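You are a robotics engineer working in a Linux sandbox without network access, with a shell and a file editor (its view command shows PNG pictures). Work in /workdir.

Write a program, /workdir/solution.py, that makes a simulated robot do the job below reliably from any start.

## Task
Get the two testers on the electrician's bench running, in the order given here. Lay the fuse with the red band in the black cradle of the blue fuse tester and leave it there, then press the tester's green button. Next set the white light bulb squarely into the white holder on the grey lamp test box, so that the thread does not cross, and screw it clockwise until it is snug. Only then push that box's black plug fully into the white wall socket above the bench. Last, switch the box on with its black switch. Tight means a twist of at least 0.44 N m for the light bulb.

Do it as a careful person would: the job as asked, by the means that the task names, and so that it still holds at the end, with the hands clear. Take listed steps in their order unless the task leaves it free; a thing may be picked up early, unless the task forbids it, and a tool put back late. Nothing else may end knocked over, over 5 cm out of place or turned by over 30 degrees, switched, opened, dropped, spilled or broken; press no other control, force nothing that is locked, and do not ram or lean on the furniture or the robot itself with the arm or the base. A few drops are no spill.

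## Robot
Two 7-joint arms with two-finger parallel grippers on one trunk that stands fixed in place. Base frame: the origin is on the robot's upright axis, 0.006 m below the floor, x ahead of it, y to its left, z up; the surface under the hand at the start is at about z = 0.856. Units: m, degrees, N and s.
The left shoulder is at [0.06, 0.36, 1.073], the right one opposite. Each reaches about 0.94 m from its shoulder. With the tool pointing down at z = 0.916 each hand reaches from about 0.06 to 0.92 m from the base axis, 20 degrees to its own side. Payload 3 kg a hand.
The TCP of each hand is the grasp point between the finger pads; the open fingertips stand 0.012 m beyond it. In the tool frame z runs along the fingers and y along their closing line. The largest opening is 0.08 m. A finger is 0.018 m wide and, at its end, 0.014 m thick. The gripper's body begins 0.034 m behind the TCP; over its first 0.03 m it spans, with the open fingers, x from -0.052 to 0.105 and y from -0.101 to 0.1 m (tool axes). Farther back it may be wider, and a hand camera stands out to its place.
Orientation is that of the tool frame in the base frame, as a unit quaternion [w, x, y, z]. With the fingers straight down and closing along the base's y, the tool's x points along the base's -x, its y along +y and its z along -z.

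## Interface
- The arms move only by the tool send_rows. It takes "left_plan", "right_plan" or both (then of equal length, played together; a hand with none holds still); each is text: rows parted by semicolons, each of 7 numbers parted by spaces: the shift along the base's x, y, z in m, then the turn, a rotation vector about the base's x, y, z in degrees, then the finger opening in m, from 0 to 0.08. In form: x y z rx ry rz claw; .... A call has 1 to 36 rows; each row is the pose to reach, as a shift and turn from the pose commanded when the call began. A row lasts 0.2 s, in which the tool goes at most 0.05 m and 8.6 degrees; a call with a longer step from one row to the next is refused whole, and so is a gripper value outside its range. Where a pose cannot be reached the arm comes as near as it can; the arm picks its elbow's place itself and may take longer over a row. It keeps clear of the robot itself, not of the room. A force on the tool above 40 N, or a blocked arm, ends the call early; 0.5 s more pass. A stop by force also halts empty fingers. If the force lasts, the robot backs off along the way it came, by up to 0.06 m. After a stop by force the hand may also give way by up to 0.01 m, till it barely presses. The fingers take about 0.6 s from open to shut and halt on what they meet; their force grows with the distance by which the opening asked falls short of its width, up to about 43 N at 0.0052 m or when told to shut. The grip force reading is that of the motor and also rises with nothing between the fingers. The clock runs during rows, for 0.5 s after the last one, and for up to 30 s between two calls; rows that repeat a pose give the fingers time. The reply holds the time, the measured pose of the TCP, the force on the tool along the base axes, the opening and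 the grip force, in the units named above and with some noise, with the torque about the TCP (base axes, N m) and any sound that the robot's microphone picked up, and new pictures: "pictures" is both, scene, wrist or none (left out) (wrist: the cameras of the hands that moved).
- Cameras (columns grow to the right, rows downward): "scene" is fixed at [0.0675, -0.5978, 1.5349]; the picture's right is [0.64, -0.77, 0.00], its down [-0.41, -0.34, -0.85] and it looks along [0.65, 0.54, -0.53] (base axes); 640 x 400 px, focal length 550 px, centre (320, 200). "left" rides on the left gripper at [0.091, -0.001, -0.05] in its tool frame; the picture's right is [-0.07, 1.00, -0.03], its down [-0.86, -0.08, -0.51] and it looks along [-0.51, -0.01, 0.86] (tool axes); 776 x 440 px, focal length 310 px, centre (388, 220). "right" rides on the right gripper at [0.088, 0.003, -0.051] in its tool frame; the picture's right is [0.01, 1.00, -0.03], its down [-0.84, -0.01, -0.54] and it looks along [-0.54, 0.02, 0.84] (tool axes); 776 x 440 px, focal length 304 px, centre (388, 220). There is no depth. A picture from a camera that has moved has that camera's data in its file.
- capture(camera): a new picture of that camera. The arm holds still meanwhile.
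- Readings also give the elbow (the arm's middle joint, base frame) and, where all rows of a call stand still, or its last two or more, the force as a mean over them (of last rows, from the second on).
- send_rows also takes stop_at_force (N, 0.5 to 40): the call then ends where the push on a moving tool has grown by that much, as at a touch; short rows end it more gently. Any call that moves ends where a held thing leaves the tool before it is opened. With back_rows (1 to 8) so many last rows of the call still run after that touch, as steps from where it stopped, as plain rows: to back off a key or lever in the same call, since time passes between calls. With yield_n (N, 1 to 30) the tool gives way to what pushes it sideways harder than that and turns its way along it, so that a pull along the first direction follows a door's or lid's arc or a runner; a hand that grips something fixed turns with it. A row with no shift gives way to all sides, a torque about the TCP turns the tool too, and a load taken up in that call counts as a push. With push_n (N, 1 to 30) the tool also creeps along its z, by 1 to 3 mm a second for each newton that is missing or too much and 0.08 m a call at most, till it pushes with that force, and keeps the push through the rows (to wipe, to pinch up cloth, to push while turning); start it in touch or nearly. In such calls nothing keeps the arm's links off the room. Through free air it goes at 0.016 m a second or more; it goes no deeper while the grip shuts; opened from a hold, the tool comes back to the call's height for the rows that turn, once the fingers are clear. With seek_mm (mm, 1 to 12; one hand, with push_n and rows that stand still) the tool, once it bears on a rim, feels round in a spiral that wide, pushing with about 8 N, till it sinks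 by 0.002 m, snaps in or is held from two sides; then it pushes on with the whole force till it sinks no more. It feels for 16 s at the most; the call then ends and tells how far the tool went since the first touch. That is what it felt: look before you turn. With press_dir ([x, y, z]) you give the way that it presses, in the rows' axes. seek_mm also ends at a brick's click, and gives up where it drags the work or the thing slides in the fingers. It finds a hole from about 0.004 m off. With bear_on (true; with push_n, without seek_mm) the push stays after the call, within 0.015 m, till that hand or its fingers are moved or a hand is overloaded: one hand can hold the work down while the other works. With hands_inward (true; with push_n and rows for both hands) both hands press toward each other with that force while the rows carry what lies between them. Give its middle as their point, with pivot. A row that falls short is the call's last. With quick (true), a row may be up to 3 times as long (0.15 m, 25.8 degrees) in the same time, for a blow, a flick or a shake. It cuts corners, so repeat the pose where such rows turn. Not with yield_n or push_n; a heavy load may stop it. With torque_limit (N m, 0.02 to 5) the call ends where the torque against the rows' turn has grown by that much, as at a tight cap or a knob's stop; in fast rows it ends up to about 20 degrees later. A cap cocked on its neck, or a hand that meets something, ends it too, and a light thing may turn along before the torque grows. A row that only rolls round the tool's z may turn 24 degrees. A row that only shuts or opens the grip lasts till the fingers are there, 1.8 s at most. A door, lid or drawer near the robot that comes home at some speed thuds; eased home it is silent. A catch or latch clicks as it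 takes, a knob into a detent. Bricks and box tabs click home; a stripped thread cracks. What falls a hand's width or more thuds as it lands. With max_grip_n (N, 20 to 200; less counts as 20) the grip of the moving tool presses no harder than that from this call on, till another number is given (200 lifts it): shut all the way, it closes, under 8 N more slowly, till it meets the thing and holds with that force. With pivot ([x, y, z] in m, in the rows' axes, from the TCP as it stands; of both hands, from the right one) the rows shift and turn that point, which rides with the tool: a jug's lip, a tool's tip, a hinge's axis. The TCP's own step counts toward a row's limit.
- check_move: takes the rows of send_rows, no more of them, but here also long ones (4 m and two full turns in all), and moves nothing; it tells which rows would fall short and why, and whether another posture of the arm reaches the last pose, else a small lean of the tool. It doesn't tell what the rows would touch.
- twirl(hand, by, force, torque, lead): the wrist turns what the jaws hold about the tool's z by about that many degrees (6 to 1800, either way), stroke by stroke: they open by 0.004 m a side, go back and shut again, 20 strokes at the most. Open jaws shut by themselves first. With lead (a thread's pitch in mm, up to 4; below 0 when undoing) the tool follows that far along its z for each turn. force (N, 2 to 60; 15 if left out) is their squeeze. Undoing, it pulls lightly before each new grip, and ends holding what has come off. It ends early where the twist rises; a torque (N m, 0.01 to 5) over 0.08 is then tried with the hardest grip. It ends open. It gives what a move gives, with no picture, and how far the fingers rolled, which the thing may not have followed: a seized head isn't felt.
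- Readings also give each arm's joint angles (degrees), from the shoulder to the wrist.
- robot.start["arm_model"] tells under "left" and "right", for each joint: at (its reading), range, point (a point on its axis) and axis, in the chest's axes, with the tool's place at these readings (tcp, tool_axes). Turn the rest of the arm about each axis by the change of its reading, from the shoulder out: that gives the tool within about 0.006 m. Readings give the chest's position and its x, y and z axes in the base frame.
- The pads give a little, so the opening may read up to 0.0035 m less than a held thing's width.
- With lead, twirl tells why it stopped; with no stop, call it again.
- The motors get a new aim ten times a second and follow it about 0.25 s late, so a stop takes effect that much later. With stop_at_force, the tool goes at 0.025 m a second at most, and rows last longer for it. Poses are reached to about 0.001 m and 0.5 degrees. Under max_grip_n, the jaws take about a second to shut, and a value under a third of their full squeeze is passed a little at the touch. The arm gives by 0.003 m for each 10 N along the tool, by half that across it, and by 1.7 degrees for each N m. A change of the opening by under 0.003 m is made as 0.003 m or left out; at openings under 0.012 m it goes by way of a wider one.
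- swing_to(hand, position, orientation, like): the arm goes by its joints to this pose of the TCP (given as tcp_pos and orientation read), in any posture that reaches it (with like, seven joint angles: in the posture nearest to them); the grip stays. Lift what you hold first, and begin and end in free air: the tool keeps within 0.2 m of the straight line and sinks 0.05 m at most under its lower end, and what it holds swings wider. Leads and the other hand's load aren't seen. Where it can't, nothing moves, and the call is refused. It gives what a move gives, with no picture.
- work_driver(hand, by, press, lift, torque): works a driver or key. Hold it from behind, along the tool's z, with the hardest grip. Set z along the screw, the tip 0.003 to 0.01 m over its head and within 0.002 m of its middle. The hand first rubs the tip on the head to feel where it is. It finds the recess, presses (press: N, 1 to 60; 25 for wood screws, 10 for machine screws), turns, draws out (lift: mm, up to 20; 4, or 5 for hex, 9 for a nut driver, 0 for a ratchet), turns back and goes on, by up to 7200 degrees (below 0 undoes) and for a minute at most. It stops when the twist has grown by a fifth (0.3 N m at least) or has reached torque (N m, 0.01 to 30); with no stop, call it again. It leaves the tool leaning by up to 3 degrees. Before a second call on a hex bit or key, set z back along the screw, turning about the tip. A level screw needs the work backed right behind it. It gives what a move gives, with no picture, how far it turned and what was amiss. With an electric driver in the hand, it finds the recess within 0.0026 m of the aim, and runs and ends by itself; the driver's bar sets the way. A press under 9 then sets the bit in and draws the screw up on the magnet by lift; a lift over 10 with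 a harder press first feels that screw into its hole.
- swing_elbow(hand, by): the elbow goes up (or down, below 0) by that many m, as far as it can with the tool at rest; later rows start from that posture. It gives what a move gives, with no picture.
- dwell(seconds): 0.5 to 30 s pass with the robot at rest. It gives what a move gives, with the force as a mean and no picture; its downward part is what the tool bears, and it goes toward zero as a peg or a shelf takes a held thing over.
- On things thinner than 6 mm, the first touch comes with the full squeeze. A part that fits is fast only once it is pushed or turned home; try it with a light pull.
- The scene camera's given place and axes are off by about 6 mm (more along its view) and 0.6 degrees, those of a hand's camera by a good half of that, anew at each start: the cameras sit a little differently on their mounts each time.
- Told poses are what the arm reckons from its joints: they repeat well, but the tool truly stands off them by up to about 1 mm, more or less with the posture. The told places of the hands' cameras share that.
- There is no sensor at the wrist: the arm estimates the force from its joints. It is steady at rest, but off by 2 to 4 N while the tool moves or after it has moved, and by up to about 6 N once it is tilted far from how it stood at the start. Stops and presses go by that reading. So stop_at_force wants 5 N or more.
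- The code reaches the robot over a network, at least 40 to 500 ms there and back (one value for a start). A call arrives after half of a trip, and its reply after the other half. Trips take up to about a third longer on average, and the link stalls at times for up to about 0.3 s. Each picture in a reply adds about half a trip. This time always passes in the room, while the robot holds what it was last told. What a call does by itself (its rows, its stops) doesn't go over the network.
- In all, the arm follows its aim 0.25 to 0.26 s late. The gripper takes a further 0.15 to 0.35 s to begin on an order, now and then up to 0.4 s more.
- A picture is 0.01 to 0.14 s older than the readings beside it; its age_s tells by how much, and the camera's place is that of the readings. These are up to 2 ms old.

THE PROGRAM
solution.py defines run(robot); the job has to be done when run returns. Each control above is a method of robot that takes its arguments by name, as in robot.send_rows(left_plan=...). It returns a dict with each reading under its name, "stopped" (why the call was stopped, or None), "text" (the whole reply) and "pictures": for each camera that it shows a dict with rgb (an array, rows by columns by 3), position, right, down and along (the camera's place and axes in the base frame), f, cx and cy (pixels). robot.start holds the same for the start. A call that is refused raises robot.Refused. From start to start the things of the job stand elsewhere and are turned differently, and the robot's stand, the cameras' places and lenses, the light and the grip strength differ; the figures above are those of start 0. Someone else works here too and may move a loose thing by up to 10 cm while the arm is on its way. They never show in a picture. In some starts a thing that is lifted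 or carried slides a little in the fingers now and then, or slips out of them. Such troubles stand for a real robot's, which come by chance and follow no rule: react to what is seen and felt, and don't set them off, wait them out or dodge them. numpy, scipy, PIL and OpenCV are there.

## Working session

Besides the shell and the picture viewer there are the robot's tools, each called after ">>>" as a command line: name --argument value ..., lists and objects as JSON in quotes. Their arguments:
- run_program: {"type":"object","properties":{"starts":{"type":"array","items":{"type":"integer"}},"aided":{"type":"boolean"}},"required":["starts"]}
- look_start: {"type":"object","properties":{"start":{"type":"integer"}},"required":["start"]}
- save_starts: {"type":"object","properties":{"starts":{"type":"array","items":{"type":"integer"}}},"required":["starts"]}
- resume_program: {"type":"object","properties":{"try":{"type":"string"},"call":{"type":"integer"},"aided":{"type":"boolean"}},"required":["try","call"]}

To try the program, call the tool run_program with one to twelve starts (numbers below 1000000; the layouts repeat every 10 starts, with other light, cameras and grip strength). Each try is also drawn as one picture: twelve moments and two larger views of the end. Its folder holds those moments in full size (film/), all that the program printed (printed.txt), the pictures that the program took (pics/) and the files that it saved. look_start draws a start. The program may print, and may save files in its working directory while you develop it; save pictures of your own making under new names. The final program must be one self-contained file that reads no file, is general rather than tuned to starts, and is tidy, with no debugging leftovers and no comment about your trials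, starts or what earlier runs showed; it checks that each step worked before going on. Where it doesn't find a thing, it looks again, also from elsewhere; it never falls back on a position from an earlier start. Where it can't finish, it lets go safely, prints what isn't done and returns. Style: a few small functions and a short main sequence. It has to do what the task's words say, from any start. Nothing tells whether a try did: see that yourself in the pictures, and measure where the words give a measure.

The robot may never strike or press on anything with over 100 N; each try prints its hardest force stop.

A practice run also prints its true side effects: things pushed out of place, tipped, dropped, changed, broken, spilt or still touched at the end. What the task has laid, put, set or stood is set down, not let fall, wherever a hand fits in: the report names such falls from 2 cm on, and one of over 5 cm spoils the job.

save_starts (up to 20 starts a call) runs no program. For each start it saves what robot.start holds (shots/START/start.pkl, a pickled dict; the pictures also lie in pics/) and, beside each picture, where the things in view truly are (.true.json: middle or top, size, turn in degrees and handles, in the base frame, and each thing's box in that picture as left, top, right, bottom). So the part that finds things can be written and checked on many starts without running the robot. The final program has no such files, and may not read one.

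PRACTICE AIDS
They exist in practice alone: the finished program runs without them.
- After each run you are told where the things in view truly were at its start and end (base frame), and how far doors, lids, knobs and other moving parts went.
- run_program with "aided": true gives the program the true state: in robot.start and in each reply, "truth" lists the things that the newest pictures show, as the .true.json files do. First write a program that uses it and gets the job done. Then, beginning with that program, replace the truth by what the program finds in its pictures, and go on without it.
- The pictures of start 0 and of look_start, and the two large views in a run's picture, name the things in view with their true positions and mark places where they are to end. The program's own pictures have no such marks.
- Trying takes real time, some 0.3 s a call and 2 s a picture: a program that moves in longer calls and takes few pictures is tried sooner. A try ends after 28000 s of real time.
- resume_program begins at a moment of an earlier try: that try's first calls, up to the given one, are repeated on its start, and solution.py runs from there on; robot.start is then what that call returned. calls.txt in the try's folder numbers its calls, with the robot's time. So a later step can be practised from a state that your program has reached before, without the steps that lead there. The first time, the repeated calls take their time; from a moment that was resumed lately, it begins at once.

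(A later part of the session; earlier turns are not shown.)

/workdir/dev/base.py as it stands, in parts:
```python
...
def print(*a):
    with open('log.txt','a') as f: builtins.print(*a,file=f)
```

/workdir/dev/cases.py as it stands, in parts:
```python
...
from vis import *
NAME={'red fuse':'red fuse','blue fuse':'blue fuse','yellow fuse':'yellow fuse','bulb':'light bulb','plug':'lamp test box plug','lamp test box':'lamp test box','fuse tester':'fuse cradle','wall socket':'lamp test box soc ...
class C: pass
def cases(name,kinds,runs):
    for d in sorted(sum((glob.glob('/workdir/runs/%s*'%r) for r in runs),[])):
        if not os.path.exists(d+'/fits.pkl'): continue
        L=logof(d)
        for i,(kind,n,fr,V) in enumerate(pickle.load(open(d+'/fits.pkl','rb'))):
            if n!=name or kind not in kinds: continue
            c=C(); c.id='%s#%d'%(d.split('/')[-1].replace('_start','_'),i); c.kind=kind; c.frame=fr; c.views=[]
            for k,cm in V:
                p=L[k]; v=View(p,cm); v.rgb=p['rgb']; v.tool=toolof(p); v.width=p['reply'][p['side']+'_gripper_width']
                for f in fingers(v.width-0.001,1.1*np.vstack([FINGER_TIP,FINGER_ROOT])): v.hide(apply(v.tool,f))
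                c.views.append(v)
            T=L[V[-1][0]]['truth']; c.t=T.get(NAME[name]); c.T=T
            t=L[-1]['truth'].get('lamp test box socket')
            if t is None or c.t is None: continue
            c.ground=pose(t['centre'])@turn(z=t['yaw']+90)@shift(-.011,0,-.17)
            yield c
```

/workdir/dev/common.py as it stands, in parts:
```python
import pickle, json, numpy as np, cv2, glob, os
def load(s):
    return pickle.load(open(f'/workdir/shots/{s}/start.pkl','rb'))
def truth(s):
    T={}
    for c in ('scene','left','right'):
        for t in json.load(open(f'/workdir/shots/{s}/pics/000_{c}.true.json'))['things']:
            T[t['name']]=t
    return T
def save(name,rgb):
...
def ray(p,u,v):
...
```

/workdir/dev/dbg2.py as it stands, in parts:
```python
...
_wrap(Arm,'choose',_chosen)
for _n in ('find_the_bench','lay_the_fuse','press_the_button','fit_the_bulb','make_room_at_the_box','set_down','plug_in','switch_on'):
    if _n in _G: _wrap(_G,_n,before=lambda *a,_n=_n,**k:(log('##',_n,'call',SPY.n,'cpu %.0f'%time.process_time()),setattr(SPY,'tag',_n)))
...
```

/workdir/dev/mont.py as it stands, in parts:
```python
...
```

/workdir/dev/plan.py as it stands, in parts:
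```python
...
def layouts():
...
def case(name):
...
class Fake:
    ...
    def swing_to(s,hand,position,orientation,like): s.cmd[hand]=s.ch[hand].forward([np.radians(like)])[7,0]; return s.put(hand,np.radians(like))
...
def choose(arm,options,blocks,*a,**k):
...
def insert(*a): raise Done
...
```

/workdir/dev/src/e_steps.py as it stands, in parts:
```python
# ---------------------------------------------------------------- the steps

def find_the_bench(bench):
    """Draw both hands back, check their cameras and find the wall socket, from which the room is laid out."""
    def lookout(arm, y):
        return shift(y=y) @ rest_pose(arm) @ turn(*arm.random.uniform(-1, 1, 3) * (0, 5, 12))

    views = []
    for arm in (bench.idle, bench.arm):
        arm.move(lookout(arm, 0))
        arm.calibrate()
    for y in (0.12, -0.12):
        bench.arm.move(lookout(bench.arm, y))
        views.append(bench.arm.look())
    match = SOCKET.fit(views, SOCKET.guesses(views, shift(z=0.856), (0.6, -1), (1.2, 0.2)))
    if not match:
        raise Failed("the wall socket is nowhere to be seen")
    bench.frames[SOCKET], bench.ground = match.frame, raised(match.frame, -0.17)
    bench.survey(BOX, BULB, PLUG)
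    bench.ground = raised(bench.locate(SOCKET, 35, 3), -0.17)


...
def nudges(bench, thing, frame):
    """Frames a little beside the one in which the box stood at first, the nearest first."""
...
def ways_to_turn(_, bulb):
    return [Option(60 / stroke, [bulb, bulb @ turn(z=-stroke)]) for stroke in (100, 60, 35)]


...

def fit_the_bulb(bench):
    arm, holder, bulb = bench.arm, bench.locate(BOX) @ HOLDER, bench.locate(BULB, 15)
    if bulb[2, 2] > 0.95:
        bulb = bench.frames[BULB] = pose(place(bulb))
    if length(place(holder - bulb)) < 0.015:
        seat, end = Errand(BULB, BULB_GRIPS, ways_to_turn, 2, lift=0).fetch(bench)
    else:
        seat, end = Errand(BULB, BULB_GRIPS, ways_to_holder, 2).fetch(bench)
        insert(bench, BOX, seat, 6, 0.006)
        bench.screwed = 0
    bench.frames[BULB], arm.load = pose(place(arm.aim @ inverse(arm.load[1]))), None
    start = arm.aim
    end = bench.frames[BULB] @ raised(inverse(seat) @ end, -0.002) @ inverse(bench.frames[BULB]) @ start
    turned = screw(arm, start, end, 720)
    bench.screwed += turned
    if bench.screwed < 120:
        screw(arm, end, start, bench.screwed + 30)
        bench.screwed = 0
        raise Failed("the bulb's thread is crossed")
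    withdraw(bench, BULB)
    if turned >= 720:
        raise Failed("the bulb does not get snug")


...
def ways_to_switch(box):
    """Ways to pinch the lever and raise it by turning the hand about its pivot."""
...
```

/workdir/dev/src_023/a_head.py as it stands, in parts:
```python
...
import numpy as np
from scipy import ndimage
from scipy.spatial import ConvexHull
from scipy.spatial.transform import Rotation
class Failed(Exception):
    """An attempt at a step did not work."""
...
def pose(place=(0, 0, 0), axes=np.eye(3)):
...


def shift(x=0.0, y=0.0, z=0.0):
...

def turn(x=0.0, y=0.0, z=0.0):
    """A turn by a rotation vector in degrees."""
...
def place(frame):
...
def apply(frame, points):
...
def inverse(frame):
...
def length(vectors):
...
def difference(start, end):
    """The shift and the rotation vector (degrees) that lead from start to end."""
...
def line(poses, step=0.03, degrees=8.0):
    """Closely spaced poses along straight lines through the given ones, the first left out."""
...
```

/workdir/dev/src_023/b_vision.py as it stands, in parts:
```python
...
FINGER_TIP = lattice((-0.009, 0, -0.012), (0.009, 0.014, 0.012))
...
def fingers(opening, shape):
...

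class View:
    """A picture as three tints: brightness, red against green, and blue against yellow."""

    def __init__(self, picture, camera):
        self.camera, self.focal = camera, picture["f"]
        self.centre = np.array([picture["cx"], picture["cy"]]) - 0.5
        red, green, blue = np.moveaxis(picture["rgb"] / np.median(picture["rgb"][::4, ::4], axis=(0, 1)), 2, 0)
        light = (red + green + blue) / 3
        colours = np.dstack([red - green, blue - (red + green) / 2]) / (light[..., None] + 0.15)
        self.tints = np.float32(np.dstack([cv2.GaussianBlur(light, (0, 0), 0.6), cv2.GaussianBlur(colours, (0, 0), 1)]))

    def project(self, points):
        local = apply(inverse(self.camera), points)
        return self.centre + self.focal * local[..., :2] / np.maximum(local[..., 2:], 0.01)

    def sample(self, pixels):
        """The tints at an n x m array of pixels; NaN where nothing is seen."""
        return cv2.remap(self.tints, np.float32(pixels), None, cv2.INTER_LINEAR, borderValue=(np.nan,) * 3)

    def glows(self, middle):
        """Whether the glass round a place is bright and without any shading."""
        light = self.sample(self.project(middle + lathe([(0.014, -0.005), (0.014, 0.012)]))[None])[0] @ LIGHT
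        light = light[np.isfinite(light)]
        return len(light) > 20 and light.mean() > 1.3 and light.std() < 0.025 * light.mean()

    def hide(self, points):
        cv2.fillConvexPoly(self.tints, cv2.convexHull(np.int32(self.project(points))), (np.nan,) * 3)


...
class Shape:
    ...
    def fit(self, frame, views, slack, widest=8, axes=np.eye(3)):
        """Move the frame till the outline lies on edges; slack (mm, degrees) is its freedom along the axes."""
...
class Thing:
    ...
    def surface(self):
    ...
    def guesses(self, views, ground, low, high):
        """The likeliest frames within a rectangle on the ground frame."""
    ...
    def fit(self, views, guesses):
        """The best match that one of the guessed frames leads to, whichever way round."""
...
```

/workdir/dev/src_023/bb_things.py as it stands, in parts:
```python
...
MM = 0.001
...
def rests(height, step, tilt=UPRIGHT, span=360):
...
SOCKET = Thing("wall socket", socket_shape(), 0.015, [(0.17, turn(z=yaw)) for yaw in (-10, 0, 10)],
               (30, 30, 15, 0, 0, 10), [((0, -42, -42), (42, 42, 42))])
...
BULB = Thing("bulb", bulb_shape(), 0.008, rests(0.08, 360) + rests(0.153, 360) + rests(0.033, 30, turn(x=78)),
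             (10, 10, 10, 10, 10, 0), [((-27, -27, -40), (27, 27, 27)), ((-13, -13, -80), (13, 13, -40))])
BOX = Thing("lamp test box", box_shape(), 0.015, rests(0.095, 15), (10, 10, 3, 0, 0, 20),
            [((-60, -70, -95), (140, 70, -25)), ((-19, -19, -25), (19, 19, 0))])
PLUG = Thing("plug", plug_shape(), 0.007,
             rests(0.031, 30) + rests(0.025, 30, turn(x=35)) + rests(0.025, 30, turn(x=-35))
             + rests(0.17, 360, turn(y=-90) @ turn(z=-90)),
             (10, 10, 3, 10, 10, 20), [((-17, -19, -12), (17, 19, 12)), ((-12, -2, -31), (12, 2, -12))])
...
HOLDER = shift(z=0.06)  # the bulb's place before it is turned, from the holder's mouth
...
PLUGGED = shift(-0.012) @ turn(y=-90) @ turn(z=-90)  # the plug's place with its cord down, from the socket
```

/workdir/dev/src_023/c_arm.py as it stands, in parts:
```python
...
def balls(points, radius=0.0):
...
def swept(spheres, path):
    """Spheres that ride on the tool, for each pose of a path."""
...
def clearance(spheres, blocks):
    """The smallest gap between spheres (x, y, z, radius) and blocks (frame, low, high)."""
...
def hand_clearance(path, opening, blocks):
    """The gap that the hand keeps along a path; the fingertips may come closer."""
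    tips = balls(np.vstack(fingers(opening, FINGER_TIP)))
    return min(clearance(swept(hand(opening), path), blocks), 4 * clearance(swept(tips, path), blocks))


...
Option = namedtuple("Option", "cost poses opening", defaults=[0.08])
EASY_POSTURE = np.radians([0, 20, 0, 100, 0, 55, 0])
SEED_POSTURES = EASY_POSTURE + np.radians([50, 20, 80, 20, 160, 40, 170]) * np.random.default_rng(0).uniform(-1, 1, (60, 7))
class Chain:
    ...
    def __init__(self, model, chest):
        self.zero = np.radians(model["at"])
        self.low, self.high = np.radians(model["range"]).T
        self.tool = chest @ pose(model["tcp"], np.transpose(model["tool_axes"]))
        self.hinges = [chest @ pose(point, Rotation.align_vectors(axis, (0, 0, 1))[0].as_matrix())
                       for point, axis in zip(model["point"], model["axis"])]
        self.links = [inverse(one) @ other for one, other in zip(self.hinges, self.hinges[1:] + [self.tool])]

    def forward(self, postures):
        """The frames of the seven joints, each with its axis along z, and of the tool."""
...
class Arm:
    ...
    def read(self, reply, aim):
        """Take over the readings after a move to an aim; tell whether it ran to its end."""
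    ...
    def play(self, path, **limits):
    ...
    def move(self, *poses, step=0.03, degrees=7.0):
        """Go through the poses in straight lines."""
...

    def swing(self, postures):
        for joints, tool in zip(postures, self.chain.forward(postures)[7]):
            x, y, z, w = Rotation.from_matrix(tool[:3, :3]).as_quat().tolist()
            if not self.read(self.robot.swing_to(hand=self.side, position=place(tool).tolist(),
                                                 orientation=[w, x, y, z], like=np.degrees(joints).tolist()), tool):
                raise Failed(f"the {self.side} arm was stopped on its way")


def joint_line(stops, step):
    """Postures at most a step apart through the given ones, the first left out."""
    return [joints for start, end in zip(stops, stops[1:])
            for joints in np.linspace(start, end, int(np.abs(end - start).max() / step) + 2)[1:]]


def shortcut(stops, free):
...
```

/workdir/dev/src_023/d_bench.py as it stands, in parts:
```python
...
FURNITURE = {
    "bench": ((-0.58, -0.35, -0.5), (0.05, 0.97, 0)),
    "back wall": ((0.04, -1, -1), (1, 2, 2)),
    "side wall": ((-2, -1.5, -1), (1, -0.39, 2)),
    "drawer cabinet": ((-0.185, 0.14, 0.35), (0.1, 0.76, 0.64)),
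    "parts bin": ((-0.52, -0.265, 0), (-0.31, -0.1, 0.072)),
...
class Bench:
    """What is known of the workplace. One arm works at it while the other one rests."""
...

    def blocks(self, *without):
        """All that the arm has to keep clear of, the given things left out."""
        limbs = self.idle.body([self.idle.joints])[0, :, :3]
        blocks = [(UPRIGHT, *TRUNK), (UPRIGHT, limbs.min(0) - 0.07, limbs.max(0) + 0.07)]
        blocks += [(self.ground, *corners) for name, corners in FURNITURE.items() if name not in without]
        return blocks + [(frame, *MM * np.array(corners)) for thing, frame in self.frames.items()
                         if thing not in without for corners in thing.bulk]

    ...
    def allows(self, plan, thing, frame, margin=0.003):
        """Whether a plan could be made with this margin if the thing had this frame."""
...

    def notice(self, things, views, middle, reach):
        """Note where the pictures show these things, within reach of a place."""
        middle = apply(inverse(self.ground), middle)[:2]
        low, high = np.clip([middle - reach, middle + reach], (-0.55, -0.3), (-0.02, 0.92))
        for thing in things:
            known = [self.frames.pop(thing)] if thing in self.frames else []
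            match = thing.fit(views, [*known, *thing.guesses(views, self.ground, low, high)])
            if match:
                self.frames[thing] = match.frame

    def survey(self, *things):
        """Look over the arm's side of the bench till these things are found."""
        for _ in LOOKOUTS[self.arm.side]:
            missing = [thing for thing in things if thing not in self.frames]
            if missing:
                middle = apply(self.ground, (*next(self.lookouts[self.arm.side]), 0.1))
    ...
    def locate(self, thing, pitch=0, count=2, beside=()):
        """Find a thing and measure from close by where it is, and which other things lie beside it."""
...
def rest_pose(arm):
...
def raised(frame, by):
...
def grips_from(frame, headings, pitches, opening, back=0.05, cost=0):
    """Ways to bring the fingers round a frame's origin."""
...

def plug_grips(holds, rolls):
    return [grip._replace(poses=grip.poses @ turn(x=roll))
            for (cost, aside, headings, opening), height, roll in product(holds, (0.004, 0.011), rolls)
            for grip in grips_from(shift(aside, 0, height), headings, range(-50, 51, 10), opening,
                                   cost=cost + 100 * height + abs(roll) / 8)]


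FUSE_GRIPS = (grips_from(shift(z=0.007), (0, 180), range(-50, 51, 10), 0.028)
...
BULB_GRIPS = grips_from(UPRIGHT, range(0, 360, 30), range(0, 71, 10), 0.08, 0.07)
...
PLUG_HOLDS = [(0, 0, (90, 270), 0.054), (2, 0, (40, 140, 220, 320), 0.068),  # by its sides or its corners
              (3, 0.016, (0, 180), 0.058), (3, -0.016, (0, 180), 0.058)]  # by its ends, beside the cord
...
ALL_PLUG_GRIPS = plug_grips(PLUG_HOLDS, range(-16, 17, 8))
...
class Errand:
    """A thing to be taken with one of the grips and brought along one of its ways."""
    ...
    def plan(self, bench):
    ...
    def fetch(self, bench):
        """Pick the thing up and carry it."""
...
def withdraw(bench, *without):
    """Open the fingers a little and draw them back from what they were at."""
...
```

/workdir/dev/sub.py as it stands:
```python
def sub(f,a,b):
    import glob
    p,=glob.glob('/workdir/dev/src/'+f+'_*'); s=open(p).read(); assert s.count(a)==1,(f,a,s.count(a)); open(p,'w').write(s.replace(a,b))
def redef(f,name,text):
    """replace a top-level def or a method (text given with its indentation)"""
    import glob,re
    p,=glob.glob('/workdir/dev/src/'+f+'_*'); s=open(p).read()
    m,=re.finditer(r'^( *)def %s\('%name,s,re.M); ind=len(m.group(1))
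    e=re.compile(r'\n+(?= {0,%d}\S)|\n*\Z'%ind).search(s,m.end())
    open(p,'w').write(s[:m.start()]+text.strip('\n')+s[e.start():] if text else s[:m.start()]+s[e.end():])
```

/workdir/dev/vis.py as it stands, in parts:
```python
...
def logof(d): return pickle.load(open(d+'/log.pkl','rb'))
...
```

```bash
cd /workdir && cp -r dev/src dev/src_025 && cat > /tmp/e.py <<'EOF'
import sys; sys.path.insert(0,'/workdir/dev')
from sub import *
# C, I
sub('b','np.dstack([cv2.GaussianBlur(light, (0, 0), 0.6), cv2.GaussianBlur(colours, (0, 0), 1)]))','np.dstack([blur(2 * np.sqrt(light), 0.6), blur(colours, 1)]))')
sub('b','class View:\n','def blur(picture, width):\n    return cv2.GaussianBlur(picture, (0, 0), width)\n\n\nclass View:\n')
sub('b','''        return cv2.remap(self.tints''','''        if pixels.size == 0:
            return np.zeros((*pixels.shape[:2], 3))
        return cv2.remap(self.tints''')
sub('b','light.mean() > 1.3 and light.std() < 0.025 * light.mean()','light.mean() > 2.3 and light.std() < 0.007 * light.mean()')
sub('a','from scipy import ndimage\n','')
EOF
python3 /tmp/e.py; grep -n ndimage dev/src/*; cat dev/dbg.py | head -70; ls runs | tail -40
```

```text
# ---- debug hooks (development only)
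import pickle, builtins, time
np.set_printoptions(precision=4,suppress=True,linewidth=200)
LOG=[]; TRUTH={}
def log(*a):
    with open('log.txt','a') as f: builtins.print(*a,file=f)
class Spy:
    def __init__(s,robot):
        s.r=robot; s.start=robot.start; s.Refused=robot.Refused; s.n=0; s.last=robot.start; s.tag=''
        s.truth(robot.start)
        if 'arm_model' not in s.start: s.start['arm_model']=pickle.load(open('/workdir/shots/0/start.pkl','rb'))['arm_model']
        for c,p in robot.start.get('pictures',{}).items(): s.keep(c,p)
    def truth(s,r):
        for t in r.get('truth') or []: TRUTH[t['name']]=t
    def keep(s,c,p):
        e=dict(p); e.update(side=c,tag=f'{s.n} {s.tag}',truth=dict(TRUTH),reply={k:v for k,v in s.last.items() if k not in('pictures','truth','text')}); LOG.append(e)
    def __getattr__(s,name):
        def call(**kw):
            s.n+=1
            try: r=getattr(s.r,name)(**kw)
            except s.Refused as e: log(s.n,name,'REFUSED',e,kw if name!='send_rows' else ''); raise
            s.truth(r)
            if 't' in r: s.last=r
            for c,p in r.get('pictures',{}).items(): s.keep(c,p); log(f'.{s.n} picture {len(LOG)-1}')
            if 't' in r:
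                side=kw.get('hand') or ('left' if 'left_plan' in kw else 'right')
                q=np.array(r[side+'_joint angles'])
                lim={k:v for k,v in kw.items() if k not in('left_plan','right_plan','hand','position','orientation','like')}
                log(('!' if r['stopped'] or r.get('heard') else '.')+str(s.n),name,side[0],'t',r['t'],r[side+'_tcp_pos'],'F',r[side+'_contact_force'],'M',r[side+'_moment'],'w',r[side+'_gripper_width'],'q',q.round().astype(int).tolist(),
                    'dq %.1f'%np.abs(q-kw['like']).max() if 'like' in kw else '',lim or '',r.get('heard',''),(r['stopped'] or '')[:130])
            return r
        return call
_run=run
def run(robot):
    global SPY
    SPY=Spy(robot); t=time.process_time()
    try: _run(SPY)
    finally:
        pickle.dump(LOG,open('log.pkl','wb')); log('cpu',round(time.process_time()-t),'pictures',len(LOG))
011_start0
012_start0
013_start9
014_start4
015_start0
015_start1
015_start14
015_start2
015_start3
015_start5
015_start6
015_start7
015_start8
015_start9
016_start5
017_start5
018_start0
018_start15
018_start5
019_start15
020_start0
020_start2
020_start9
021_start1
021_start3
021_start4
022_start0
022_start1
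022_start6
022_start7
022_start8
023_start0
023_start2
023_start3
023_start4
023_start5
023_start8
023_start9
024_start2
025_start2
```

```bash
cd /workdir && sed -i 's/light.std() < 0.007/light.std() < 0.01/' dev/src/b_vision.py && cat > /tmp/t1.py <<'EOF'
import sys,time; sys.path.insert(0,'/workdir/dev')
from cases import *
seen=set()
for c in cases('wall socket',['fit'],sys.argv[1:]):
    r=c.id.split('#')[0]
    if r in seen: continue
    seen.add(r); G=shift(z=-.17)@c.frame; out=[]
    L=logof('/workdir/runs/'+r.replace('_','_start')); T={}
    for p in L[::-1]: T.update(p['truth'])
    for th,n,off in((BOX,'lamp test box',(.04,0,-.0475)),(BULB,'light bulb',(0,0,-.0265)),(PLUG,'lamp test box plug',(0,0,-.0095))):
        t=time.time(); m=th.fit(c.views,th.guesses(c.views,G,(-.4,-.3),(-.02,.5)))
        out.append('%s %.2f/%.0f e%s %.0fs'%(th.name[-4:],m.support,m.evidence,((apply(m.frame,off)-T[n]['centre'])*1000).round().astype(int),time.time()-t))
    print(r,*out,flush=True)
EOF
(python3 /tmp/t1.py 022 021 > /tmp/o1 & python3 /tmp/t1.py 023 > /tmp/o2; wait; cat /tmp/o1 /tmp/o2)
```

```text
021_1  box 0.70/232 e[-2  2 -2] 2s bulb 0.71/143 e[-4  1 -1] 2s plug 0.88/128 e[-1  1 -5] 4s
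021_3  box 0.74/236 e[ 0 -2  0] 3s bulb 0.83/184 e[ 1 -1  0] 2s plug 0.85/153 e[-1 -1 -1] 4s
021_4  box 0.69/216 e[-3  2  1] 2s bulb 0.75/156 e[-3  0  2] 2s plug 0.83/150 e[-1  2  0] 4s
022_0  box 0.68/215 e[ 1  3 -3] 3s bulb 0.71/141 e[-2  1  0] 2s plug 0.80/136 e[-2  1 -3] 4s
022_1  box 0.71/237 e[-1  4 -3] 2s bulb 0.70/139 e[-2  3 -3] 2s plug 0.85/126 e[ 2  2 -7] 4s
022_6  box 0.77/255 e[ 0 -2 -1] 2s bulb 0.70/138 e[ 0 -2 -1] 2s plug 0.71/95 e[-3 -1 -1] 4s
022_7  box 0.73/248 e[ 3  0 -5] 2s bulb 0.67/127 e[ 2  2 -4] 2s plug 0.83/141 e[ 2 -2 -7] 4s
022_8  box 0.80/254 e[ 1  3 -3] 2s bulb 0.72/145 e[-2  3 -1] 2s plug 0.87/138 e[ 2  4 -4] 4s
023_0  box 0.67/211 e[ 1  3 -3] 2s bulb 0.71/142 e[-2  1  1] 2s plug 0.81/135 e[ 0  2 -4] 4s
023_2  box 0.80/272 e[ 0  2 -1] 3s bulb 0.75/153 e[0 1 1] 2s plug 0.85/129 e[ 2  0 -3] 4s
023_3  box 0.74/233 e[-1 -2  1] 3s bulb 0.84/189 e[ 0 -2  1] 2s plug 0.86/154 e[-1 -2  0] 4s
023_4  box 0.69/217 e[-4  2  1] 2s bulb 0.74/155 e[-4  1  2] 2s plug 0.83/147 e[-1  2  0] 4s
023_5  box 0.77/276 e[1 1 0] 3s bulb 0.71/145 e[2 2 0] 2s plug 0.84/145 e[ 2  1 -1] 4s
023_8  box 0.81/259 e[ 1  4 -2] 2s bulb 0.72/147 e[-2  4  0] 2s plug 0.85/134 e[ 3  5 -4] 4s
023_9  box 0.76/271 e[ 4  1 -2] 3s bulb 0.43/35 e[ -16 -584  -42] 2s plug 0.84/154 e[ 3 -1 -3] 4s
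```

```bash
cd /workdir && grep -h -B3 -A2 REFUSED runs/02*/log.txt | cut -c1-520; python3 - <<'EOF'
import pickle,numpy as np
L=pickle.load(open('/workdir/dev/layouts.pkl','rb'))
for k in range(10): print(k,{n:tuple(L[k][n][:2,3].round(2).tolist()) for n in ('BULB','FUSE','TESTER')})
EOF
```

```text
.32 picture 14
.33 swing_to r t 52.9 [0.4989, -0.2338, 1.107] F [2.3, 1.0, -2.9] M [0.32, 0.02, 0.29] w 0.08 q [3, -31, 11, 155, 74, 29, -89] dq 0.5   
.34 swing_to r t 54.5 [0.4533, -0.2561, 1.2993] F [3.1, 1.5, -5.6] M [0.43, -0.1, 0.34] w 0.08 q [-5, -48, 7, 142, 47, 55, -61] dq 0.5   
35 swing_to REFUSED it found no way there; nothing moved {'hand': 'right', 'position': [0.35109038398630305, -0.2517345927590313, 1.2986102574789784], 'orientation': [0.39059434232177115, -0.3483400996658571, 0.8367864237119416, 0.16088416889918927], 'like': [-5.09962481300006, -69.40329551947525, 5.542944044598007, 151.87435064993034, 43.92235274353863, 64.48957018278043, -54.248776486299754]}
## recover call 35 cpu 3
## find_the_bench call 35 cpu 3
--
.74 swing_to l t 118.9 [0.4698, 0.1134, 0.9358] F [-0.1, -3.0, 2.4] M [0.36, -0.26, 0.02] w 0.0155 q [-62, 49, 92, 142, -68, 54, 44] dq 3.1   
.75 swing_to l t 120.1 [0.4336, 0.1599, 0.9357] F [-3.0, -2.7, -0.8] M [0.35, -0.57, 0.08] w 0.0155 q [-76, 56, 98, 151, -70, 56, 27] dq 1.6   
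.76 swing_to l t 121.3 [0.3974, 0.2059, 0.9359] F [-1.3, -0.7, 0.3] M [0.05, -0.38, 0.05] w 0.0155 q [-90, 62, 103, 159, -70, 59, 8] dq 1.7   
77 swing_to REFUSED it found no way there; nothing moved {'hand': 'left', 'position': [0.36041495278897306, 0.2513180902666152, 0.9356413949630791], 'orientation': [0.06823649312643734, 0.605514412063664, 0.7911960830706953, -0.05200803709610809], 'like': [-103.51786749823012, 72.039431903862, 105.30860759597603, 166.39677770896841, -68.78673348077947, 66.4535118978861, -12.588938089232117]}
.78 swing_to l t 122.2 [0.3975, 0.2065, 0.9357] F [-0.5, -0.5, -0.7] M [-0.02, -0.32, 0.07] w 0.0155 q [-90, 62, 103, 159, -70, 59, 8] dq 0.1   
.79 swing_to l t 123.5 [0.4341, 0.1595, 0.936] F [0.5, 0.0, 0.8] M [-0.23, 0.0, 0.02] w 0.0155 q [-77, 54, 99, 151, -69, 54, 26] dq 1.7   
0 {'BULB': (-0.26, 0.4), 'FUSE': (-0.28, 0.48), 'TESTER': (-0.34, 0.61)}
1 {'BULB': (-0.28, 0.38), 'FUSE': (-0.27, 0.49), 'TESTER': (-0.33, 0.61)}
2 {'BULB': (-0.29, 0.39), 'FUSE': (-0.55, 0.5), 'TESTER': (-0.32, 0.62)}
3 {'BULB': (-0.27, 0.38), 'FUSE': (-0.25, 0.55), 'TESTER': (-0.33, 0.59)}
4 {'BULB': (-0.27, 0.36), 'FUSE': (-0.51, 0.45), 'TESTER': (-0.33, 0.59)}
5 {'BULB': (-0.29, 0.38), 'FUSE': (-0.51, 0.67), 'TESTER': (-0.32, 0.6)}
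6 {'BULB': (-0.27, 0.4), 'FUSE': (-0.28, 0.48), 'TESTER': (-0.32, 0.59)}
7 {'BULB': (-0.25, 0.37), 'FUSE': (-0.5, 0.64), 'TESTER': (-0.32, 0.6)}
8 {'BULB': (-0.26, 0.4), 'FUSE': (-0.54, 0.55), 'TESTER': (-0.34, 0.6)}
9 {'BULB': (-0.27, 0.37), 'FUSE': (-0.3, 0.45), 'TESTER': (-0.34, 0.6)}
```

```bash
cd /workdir && cat dev/pics.py; python3 - <<'EOF'
import pickle
F=pickle.load(open('/workdir/runs/023_start9/fits.pkl','rb')); print([k for k,_ in F[0][3]])
import numpy as np
s=pickle.load(open('/workdir/shots/0/start.pkl','rb')); print(s['arm_model']['left']['range'])
EOF
python3 dev/pics.py 023_start9 5 6
```

```text
"""python3 dev/pics.py RUN pic.. (fN = first picture of fit N) -> /tmp/m.png, upright, small"""
import sys; sys.path.insert(0,'/workdir/dev')
from mont import *
ims=[]
for a in sys.argv[1:]:
    if 'start' in a: d=glob.glob('/workdir/runs/%s*'%a)[0]; L=pickle.load(open(d+'/log.pkl','rb')); F=pickle.load(open(d+'/fits.pkl','rb')); continue
    for k in ([k for k,c in F[int(a[1:])][3]] if a[0]=='f' else [int(a)]):
        im=L[k]['rgb']; im=cv2.resize(im[::-1,::-1] if L[k]['down'][2]>0 or (abs(L[k]['down'][2])<.3 and L[k]['down'][0]>0) else im,(466,264),interpolation=cv2.INTER_AREA)
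        cv2.putText(im,f"{a} p{k} {L[k]['tag']}",(5,255),0,0.5,(255,255,0),1); ims.append(im)
save('/tmp/m.png',grid(ims,min(3,len(ims))))
[5, 6]
[[-164.0, 164.0], [-99.0, 99.0], [-164.0, 164.0], [6.0, 174.0], [-164.0, 164.0], [-33.0, 179.0], [-209.0, 119.0]]
```

View /tmp/m.png

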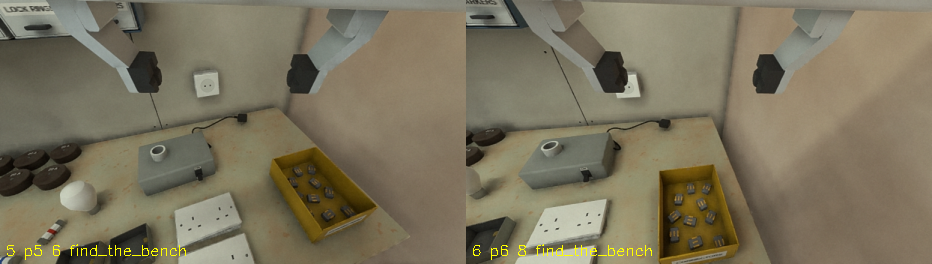

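```bash
cd /workdir && cat > /tmp/e.py <<'EOF'
import sys; sys.path.insert(0,'/workdir/dev')
from sub import *
# A
sub('e','for y in (0.12, -0.12):','for y in (-0.12, 0.05, 0.22):')
sub('e','    bench.survey(BOX, BULB, PLUG)\n','    bench.notice([BOX, BULB, PLUG], views, place(bench.ground), 0.6)\n    bench.survey(BOX, BULB, PLUG)\n')
# B
redef('d','notice','''
    def notice(self, things, views, middle, reach):
        """Note where the pictures show these things, within reach of a place."""
        def possible(frame):
            return clearance(balls([place(frame)]), self.furniture("bench")) > 0.004

        middle = apply(inverse(self.ground), middle)[:2]
        low, high = np.clip([middle - reach, middle + reach], (-0.55, -0.3), (-0.02, 0.92))
        for thing in things:
            known = [self.frames.pop(thing)] if thing in self.frames else []
            guesses = list(filter(possible, [*known, *thing.guesses(views, self.ground, low, high)]))
            match = guesses and thing.fit(views, guesses)
            if match and possible(match.frame):
                self.frames[thing] = match.frame
''')
sub('d','''    def blocks(self, *without):''','''    def furniture(self, *without):
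        return [(self.ground, *corners) for name, corners in FURNITURE.items() if name not in without]

    def blocks(self, *without):''')
sub('d','''        blocks += [(self.ground, *corners) for name, corners in FURNITURE.items() if name not in without]
''','''        blocks += self.furniture(*without)
''')
# D
sub('c','tips = balls(np.vstack(fingers(opening, FINGER_TIP)))','tips = balls(np.vstack(fingers(opening, FINGER_TIP - (0, 0, 0.004))))')
# E
sub('c','''        self.tool = chest @''','''        self.high[3] = min(self.high[3], TIGHTEST_ELBOW)
        self.tool = chest @''')
sub('c','EASY_POSTURE = np','TIGHTEST_ELBOW = np.radians(163)\nEASY_POSTURE = np')
redef('c','swing','''
    def swing(self, postures):
        """Go through the postures; where one is refused, take the same way in a posture of the arm's choice."""
        for joints, tool in zip(postures, self.chain.forward(postures)[7]):
            x, y, z, w = Rotation.from_matrix(tool[:3, :3]).as_quat().tolist()
            try:
                reply = self.robot.swing_to(hand=self.side, position=place(tool).tolist(), orientation=[w, x, y, z],
                                            like=np.degrees(joints).tolist())
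            except self.robot.Refused:
                self.move(*self.chain.forward(joint_line([self.joints, joints], 0.1))[7])
            else:
                if not self.read(reply, tool):
                    raise Failed(f"the {self.side} arm was stopped on its way")
''')
# F
sub('e','for stroke in (100, 60, 35)]','for stroke in (70, 50, 35)]')
redef('e','screw','''
def twist(arm, start, end, press):
    """Grip the bulb, press it down and turn it toward a pose till it resists; return by how many degrees."""
    arm.move(start)
    arm.grip(0)
    arm.move(raised(start, -press))
    arm.play(line([arm.aim, raised(end, -press - 0.001)], degrees=2), torque_limit=SNUG)
    turned = length(difference(start, arm.tool)[1])
    arm.grip(0.074)
    return turned


def screw(bench, start, end):
    """Turn the bulb in strokes till it resists from the start of one. Pressing keeps the box from turning along."""
    for _ in range(20):
        turned = twist(bench.arm, start, end, 0.005 if bench.screwed else 0.001)
        bench.screwed += turned
        if turned < 14:
            break
    else:
        raise Failed("the bulb does not get snug")
    if bench.screwed < 140:
        while bench.screwed > -30:
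            bench.screwed -= max(10, twist(bench.arm, end, start, -0.001))
        bench.screwed = 0
        raise Failed("the bulb's thread was crossed")
''')
redef('e','fit_the_bulb','''
def fit_the_bulb(bench):
    bench.locate(BOX)
    arm, bulb = bench.arm, bench.locate(BULB, 15)
    if bulb[2, 2] > 0.95:
        bench.frames[BULB] = pose(place(bulb))
    if bench.screwed:
        seat, end = Errand(BULB, BULB_GRIPS, ways_to_turn, 2, lift=0).fetch(bench)
    else:
        seat, end = Errand(BULB, BULB_GRIPS, ways_to_holder, 2).fetch(bench)
        insert(bench, BOX, seat, 6, 0.006)
    bulb = bench.frames[BULB] = pose(place(arm.aim @ inverse(arm.load[1])))
    arm.load = None
    screw(bench, arm.aim, bulb @ inverse(seat) @ end @ inverse(bulb) @ arm.aim)
    withdraw(bench, BULB)
''')
sub('e','''the steps

''','''the steps

SNUG = 0.56  # N m: the twist that is asked for, and the noise of its reading on top


''')
# J
redef('d','plug_grips','''
def plug_grips(holds, rolls):
    return [grip._replace(poses=grip.poses @ turn(x=roll))
            for (cost, aside, headings, opening), height, roll in product(holds, (0.004, 0.011), rolls)
            for grip in grips_from(shift(aside, 0, height), headings, range(-50, 51, 10), opening,
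                                   cost=cost + 100 * height + abs(roll) / 8)]
''')
sub('bb','rests(0.031, 30) + rests(0.025, 30, turn(x=35)) + rests(0.025, 30, turn(x=-35))','[rest for tilt in (0, 35, -30, -60) for rest in rests(0.031 - abs(tilt) / 8000, 30, turn(x=tilt))]')
EOF
python3 /tmp/e.py; sed -i "s/^_wrap(_G,'screw'.*/_wrap(_G,'twist',lambda r,*a:log('# twisted %.0f'%r))/" dev/dbg2.py; dev/mk; grep -h "fit plug" runs/023_start8/log.txt | cut -c1-120; python3 dev/pics.py 023_start3 5 023_start8 5 023_start2 5 023_start4 5 022_start6 5 022_start7 5
```

```text
#3 [14] fit plug sup 0.74 ev 110 err [ 1.1  2.7 -3.1] yaw 113 tilt 1.0 (true 113 1)
#20 [130] fit plug sup 0.78 ev 163 err [ 0.6  1.5 -0.9] yaw 113 tilt 1.1 (true 113 1)
#23 [163] fit plug sup 0.27 ev -11 err [ 89.8  -5.9 146.8] yaw 111 tilt 99.4 (true -143 55)
#24 [169] fit plug sup 0.57 ev 51 err [-0.5  1.9 -1.1] yaw -142 tilt 55.0 (true -143 55)
#25 [177] fit plug sup 0.36 ev 7 err [-1.2  0.3 -1.1] yaw -142 tilt 56.2 (true -143 55)
#26 [186] fit plug sup 0.55 ev 48 err [ 85.7 723.7 -18. ] yaw -77 tilt 34.9 (true -143 55)
#27 [196] fit plug sup 0.41 ev 20 err [110.5 841.8  -2.4] yaw 132 tilt 3.9 (true -143 55)
#28 [205] fit plug sup 0.50 ev 37 err [ 75.9 536.3 -13.8] yaw -65 tilt 39.7 (true -143 55)
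#29 [226] fit plug sup 0.41 ev 21 err [ 75.5 619.9  -9.1] yaw 111 tilt 27.7 (true -143 55)
#30 [236] fit plug sup 0.57 ev 52 err [-0.2  1.7 -1.2] yaw -142 tilt 54.8 (true -143 55)
#31 [244] fit plug sup 0.40 ev 22 err [-1.4  0.6 -0.4] yaw -140 tilt 56.3 (true -143 55)
#32 [255] fit plug sup 0.52 ev 42 err [ 84.1 722.6 -16.9] yaw -74 tilt 37.3 (true -143 55)
#33 [264] fit plug sup 0.45 ev 30 err [109.4 840.9  -2.4] yaw 132 tilt 3.7 (true -143 55)
#36 [290] fit plug sup 0.50 ev 30 err [ 92.5 242.7  21.1] yaw 87 tilt 40.2 (true -143 55)
#37 [312] fit plug sup 0.29 ev -11 err [102.7 259.7  -2.6] yaw 112 tilt 20.1 (true -143 55)
#38 [321] fit plug sup 0.58 ev 54 err [-0.7  2.  -1.1] yaw -141 tilt 55.3 (true -143 55)
#39 [329] fit plug sup 0.41 ev 25 err [-1.   0.6 -0.2] yaw -141 tilt 55.1 (true -143 55)
#40 [338] fit plug sup 0.52 ev 43 err [ 85.3 725.3 -18.3] yaw -78 tilt 35.0 (true -143 55)
#41 [348] fit plug sup 0.44 ev 27 err [104.6 837.    1.4] yaw 131 tilt 11.5 (true -143 55)
#42 [356] fit plug sup 0.47 ev 28 err [-23.4 528.   -8.8] yaw -58 tilt 38.7 (true -143 55)
#43 [371] fit plug sup 0.39 ev 14 err [-20.5 631.1  -9.4] yaw 147 tilt 45.0 (true -143 55)
#44 [381] fit plug sup 0.57 ev 52 err [-0.3  1.7 -1.1] yaw -142 tilt 54.9 (true -143 55)
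#45 [389] fit plug sup 0.41 ev 26 err [-0.7  0.7 -0.5] yaw -141 tilt 55.0 (true -143 55)
#46 [399] fit plug sup 0.51 ev 39 err [ 84.5 723.7 -17.2] yaw -75 tilt 36.2 (true -143 55)
#47 [410] fit plug sup 0.41 ev 22 err [109.8 841.3  -2.6] yaw 132 tilt 5.2 (true -143 55)
#67 [634] fit plug sup 0.52 ev 42 err [ 61.9 692.8 -17.5] yaw -76 tilt 36.2 (true -125 55)
#68 [643] fit plug sup 0.43 ev 26 err [ 87.4 810.2  -2.6] yaw 132 tilt 2.5 (true -125 55)
#69 [650] fit plug sup 0.51 ev 40 err [ 53.8 505.  -14.2] yaw -66 tilt 39.6 (true -125 55)
#70 [669] fit plug sup 0.39 ev 19 err [ 46.1 589.8  -2.7] yaw -90 tilt 7.5 (true -125 55)
#71 [679] fit plug sup 0.42 ev 19 err [-5.   5.9  8.3] yaw 47 tilt 50.1 (true -125 55)
#72 [686] fit plug sup 0.53 ev 44 err [ 63.3 692.7 -17.9] yaw -77 tilt 34.8 (true -125 55)
#73 [696] fit plug sup 0.39 ev 16 err [ 85.2 808.8  -1.8] yaw 132 tilt 4.0 (true -125 55)
#74 [706] fit plug sup 0.48 ev 34 err [ 56.8 506.5 -16.2] yaw -72 tilt 38.0 (true -125 55)
#75 [730] fit plug sup 0.35 ev 5 err [ 43.8 512.9  -9.1] yaw 116 tilt 37.1 (true -125 55)
#76 [740] fit plug sup 0.41 ev 16 err [-6.4  6.3 10.1] yaw 48 tilt 49.2 (true -125 55)
#77 [747] fit plug sup 0.52 ev 42 err [ 62.6 694.4 -18.9] yaw -76 tilt 36.1 (true -125 55)
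#78 [760] fit plug sup 0.43 ev 26 err [ 87.7 810.6  -2.5] yaw 132 tilt 2.9 (true -125 55)
#79 [770] fit plug sup 0.50 ev 38 err [ 55.7 503.3 -13.8] yaw -70 tilt 38.5 (true -125 55)
#80 [779] fit plug sup 0.51 ev 59 err [ 10.7 460.7   1.2] yaw -177 tilt 7.1 (true -125 55)
#81 [801] fit plug sup 0.35 ev 4 err [ 41.4 505.7  -6.6] yaw 118 tilt 40.1 (true -125 55)
#82 [810] fit plug sup 0.40 ev 16 err [-5.3  6.1  7.8] yaw 47 tilt 50.1 (true -125 55)
#83 [817] fit plug sup 0.68 ev 41 err [-321.7  695.9   -0.3] yaw 33 tilt 28.1 (true -125 55)
#84 [828] fit plug sup 0.41 ev 20 err [-212.2  635.9   -3.6] yaw 88 tilt 56.1 (true -125 55)
#85 [834] fit plug sup 0.56 ev 31 err [-308.   452.2   -5.7] yaw -167 tilt 3.5 (true -125 55)
```

View /tmp/m.png

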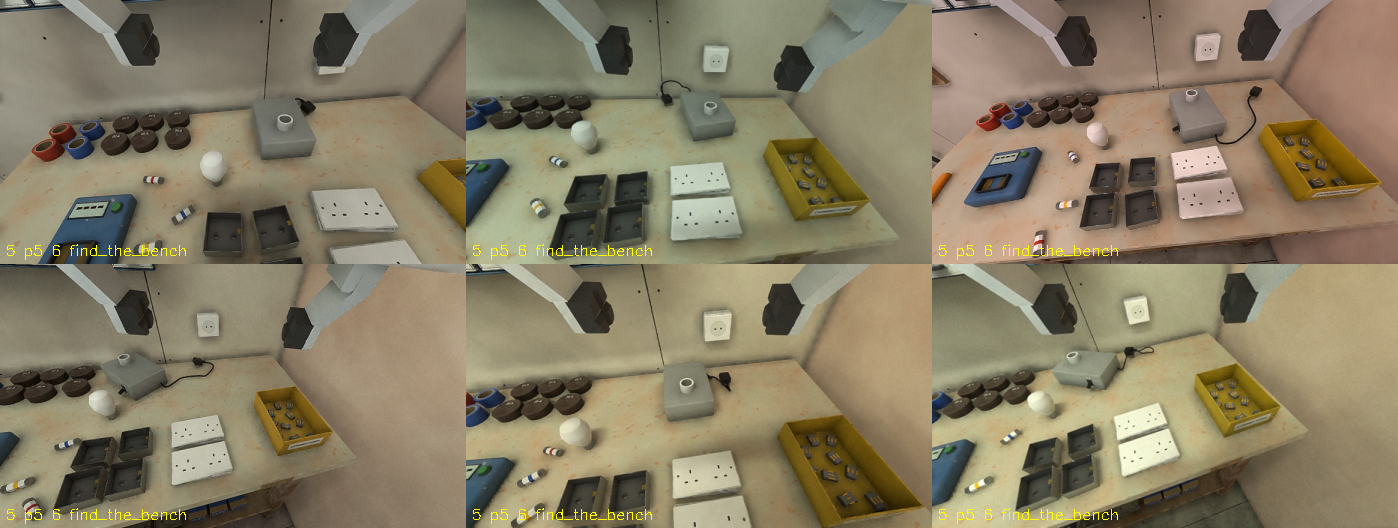

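```bash
cd /workdir && cat > /tmp/t2.py <<'EOF'
import sys; sys.argv,args=sys.argv[:1],sys.argv[1:]
sys.path.insert(0,'/workdir/dev')
from plan import *
SIDE=plug_grips(PLUG_HOLDS[:1],[0])
def sw(b):
    box=b.frames[BOX]; b.frames.update({BULB:box@HOLDER,PLUG:b.frames[SOCKET]@PLUGGED}); b.arm.choose(ways_to_switch(box),b.blocks(),margin=b.margin,patience=0)
def ins(b):
    box=b.frames[BOX]; b.frames.update({BULB:box@HOLDER,PLUG:b.frames[SOCKET]@PLUGGED}); Errand(PLUG,SIDE,lambda _,p:[Option(0,[p@shift(z=.035)])],lift=0).plan(b)
def lift(b): Errand(PLUG, ALL_PLUG_GRIPS, lambda _, plug: [Option(0, [plug])]).plan(b)
def gap(b,plan,F):
    g=-1
    for m in (.001,.004,.008,.013,.02):
        if not b.allows(plan,BOX,F,m): break
        g=int(m*1000)
    return g
for name in args:
    G,F=case(name); robot=Fake(); b=Bench(robot); b.ground=G
    b.frames={globals()[k]:G@v for k,v in F.items()}; b.frames[SOCKET]=G@shift(z=.17)
    for a in(b.arm,b.idle): a.move(rest_pose(a))
    B=b.frames[BOX]; P=b.frames.pop(PLUG); N=nudges(b,BOX,B); b.frames[PLUG]=P; out=[]
    for i,n in enumerate(N):
        s=gap(b,sw,n)
        if i and s<13: continue
        t=gap(b,ins,n)
        if i and t<8: continue
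        d=difference(inverse(G)@B@shift(.04),inverse(G)@n@shift(.04))
        out.append('(%.0f,%.0f,%.0f)s%d i%d l%d c%.0f'%(*d[0][:2]*1000,d[1][2],s,t,gap(b,lift,n),1000*clearance(swept(BOX.surface(),[n]),[(P,*MM*np.array(PLUG.bulk[0]))])))
        if i==0 and s>=8 and t>=4 or len(out)>8: break
    print(name,len(N),' | '.join(out),flush=True)
EOF
(timeout 550 python3 /tmp/t2.py 3 13 2 0 1 4 > /tmp/o1 & timeout 550 python3 /tmp/t2.py 8 18 6 5 7 9 > /tmp/o2; wait; cat /tmp/o1 /tmp/o2)
```

```text
3 147 (0,0,0)s-1 i20 l4 c26 | (-12,12,-14)s13 i20 l8 c27 | (-24,0,-14)s13 i20 l4 c21 | (-12,24,-14)s13 i20 l13 c37 | (12,24,-14)s13 i20 l8 c28 | (-24,12,-14)s13 i20 l8 c32 | (-12,0,-21)s13 i20 l4 c13 | (0,12,-21)s13 i20 l8 c18
13 147 (0,0,0)s-1 i20 l4 c26 | (0,12,-14)s13 i20 l4 c21 | (-12,12,-14)s13 i20 l8 c27 | (0,24,-14)s13 i20 l4 c32 | (-24,0,-14)s13 i20 l4 c21 | (-12,24,-14)s13 i20 l13 c37 | (12,24,-14)s13 i20 l8 c28 | (-0,0,-21)s13 i20 l4 c8 | (-24,12,-14)s13 i20 l8 c32
2 94 (0,0,0)s13 i20 l20 c180
0 146 (0,0,0)s13 i20 l20 c141
1 145 (0,0,0)s13 i20 l20 c98
4 66 (-9,-8,0)s13 i20 l20 c134
8 147 (0,0,0)s-1 i13 l13 c26 | (-24,-4,-14)s13 i8 l13 c54 | (-22,-16,-14)s13 i8 l13 c65 | (-0,0,-21)s13 i13 l13 c57 | (-26,8,-14)s13 i13 l13 c44 | (2,-12,-21)s13 i13 l13 c69 | (-12,-2,-21)s13 i13 l13 c63 | (12,2,-21)s13 i13 l13 c54 | (-2,12,-21)s13 i13 l13 c46
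18 147 (0,0,0)s-1 i13 l13 c26 | (0,-0,-14)s13 i13 l13 c50 | (2,-12,-14)s13 i13 l13 c60 | (-12,-2,-14)s13 i13 l13 c51 | (-10,-14,-14)s13 i13 l13 c62 | (-8,-26,-7)s13 i13 l20 c62 | (-22,-16,-7)s13 i8 l13 c56 | (4,-24,-14)s13 i13 l20 c71 | (-24,-4,-14)s13 i13 l13 c54
6 147 (0,0,0)s-1 i20 l20 c48
5 106 (0,0,0)s13 i20 l20 c140
7 94 (0,0,0)s13 i20 l20 c52
9 147 (0,0,0)s8 i20 l20 c167
```

```bash
cd /workdir && cat > /tmp/t3.py <<'EOF'
import sys; sys.argv,args=sys.argv[:1],sys.argv[1:]
sys.path.insert(0,'/workdir/dev')
from plan import *
def best(b,grips,poses,lift):
    g=-1
    for m in (.001,.004,.008,.013,.02):
        if not b.allows(Errand(PLUG,grips,lambda _,p:[Option(0,poses(p))],lift=lift).plan,BOX,b.frames[BOX],m): break
        g=int(m*1000)
    return g
name=args[0]; mv=[float(a) for a in args[1:]] or (0,0,0)
G,F=case(name); robot=Fake(); b=Bench(robot); b.ground=G
b.frames={globals()[k]:G@v for k,v in F.items()}; b.frames[SOCKET]=G@shift(z=.17)
for a in(b.arm,b.idle): a.move(rest_pose(a))
B=G@shift(mv[0]*MM,mv[1]*MM)@F['BOX']@shift(.04)@turn(z=mv[2])@shift(-.04); b.frames[BOX]=B; b.frames[BULB]=B@HOLDER; P=b.frames[PLUG]; home=b.frames[SOCKET]@PLUGGED
for h in (90,270,40,140,220,320):
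    out=[]
    for p in range(-50,51,10):
      for roll in (0,-10,10):
        gr=[g._replace(poses=g.poses@turn(x=roll)) for z in(.004,.011) for g in grips_from(shift(z=z),[h],[p],.054 if h%90==0 else .068)]
        b.frames[PLUG]=P; a=best(b,gr,lambda p:[p],.012)
        b.frames[PLUG]=home; c=best(b,gr,lambda p:[p@shift(z=.035)],0) if a>0 or not roll else -1
        d=best(b,gr,lambda p:[p@shift(z=.035),p@shift(z=.09)@turn(x=-35)],0) if c>0 else -1
        if (a>0 or c>0) and not roll or a>0 and c>0: out.append('%d%s:%s/%s/%s'%(p,'r%d'%roll if roll else '',*[x if x>0 else '-' for x in(a,c,d)]))
    print(name,h,*out,flush=True)
EOF
(timeout 550 python3 /tmp/t3.py 8 0 0 -21 > /tmp/o1 & timeout 550 python3 /tmp/t3.py 3 -12 24 -14 > /tmp/o2; wait; cat /tmp/o1 /tmp/o2)
```

```text
8 90 -50:-/4/4 -40:-/4/4 -30:-/4/4
8 270 50:-/13/8
8 40 -50r-10:4/4/4
8 140
8 220 30:-/8/4 40:-/13/13 40r10:4/8/8 50:-/13/13
8 320
3 90 -50:-/20/20 -50r10:4/20/8 -40:-/20/20 -40r10:4/20/20 -30:-/20/20 -30r10:1/20/20 -20:-/20/20 -10:-/20/8 0:-/20/13 10:-/20/20
3 270 -10:-/20/20 0:-/20/13 10:-/20/4 20:-/20/20 30:-/20/20 40:-/20/20 50:-/13/13
3 40 -50:-/13/13 -40:-/20/20 -30:-/20/20 -20:-/20/20 -10:-/20/20 0:-/20/13 10:-/20/8
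3 140 -40:-/20/- -30:-/20/20 -10:-/20/- 0:-/20/20 10:-/20/20
3 220 -30:-/8/- -20:-/20/- -10:-/20/8 0:-/20/13 10:-/20/13 10r-10:1/20/- 20:-/20/20 20r-10:8/13/13 30:-/20/20 30r-10:1/13/13 40:-/20/20 50:-/13/13
3 320 -10:-/20/20 0:-/20/13 10:-/20/- 30:-/20/20 40:-/20/-
```

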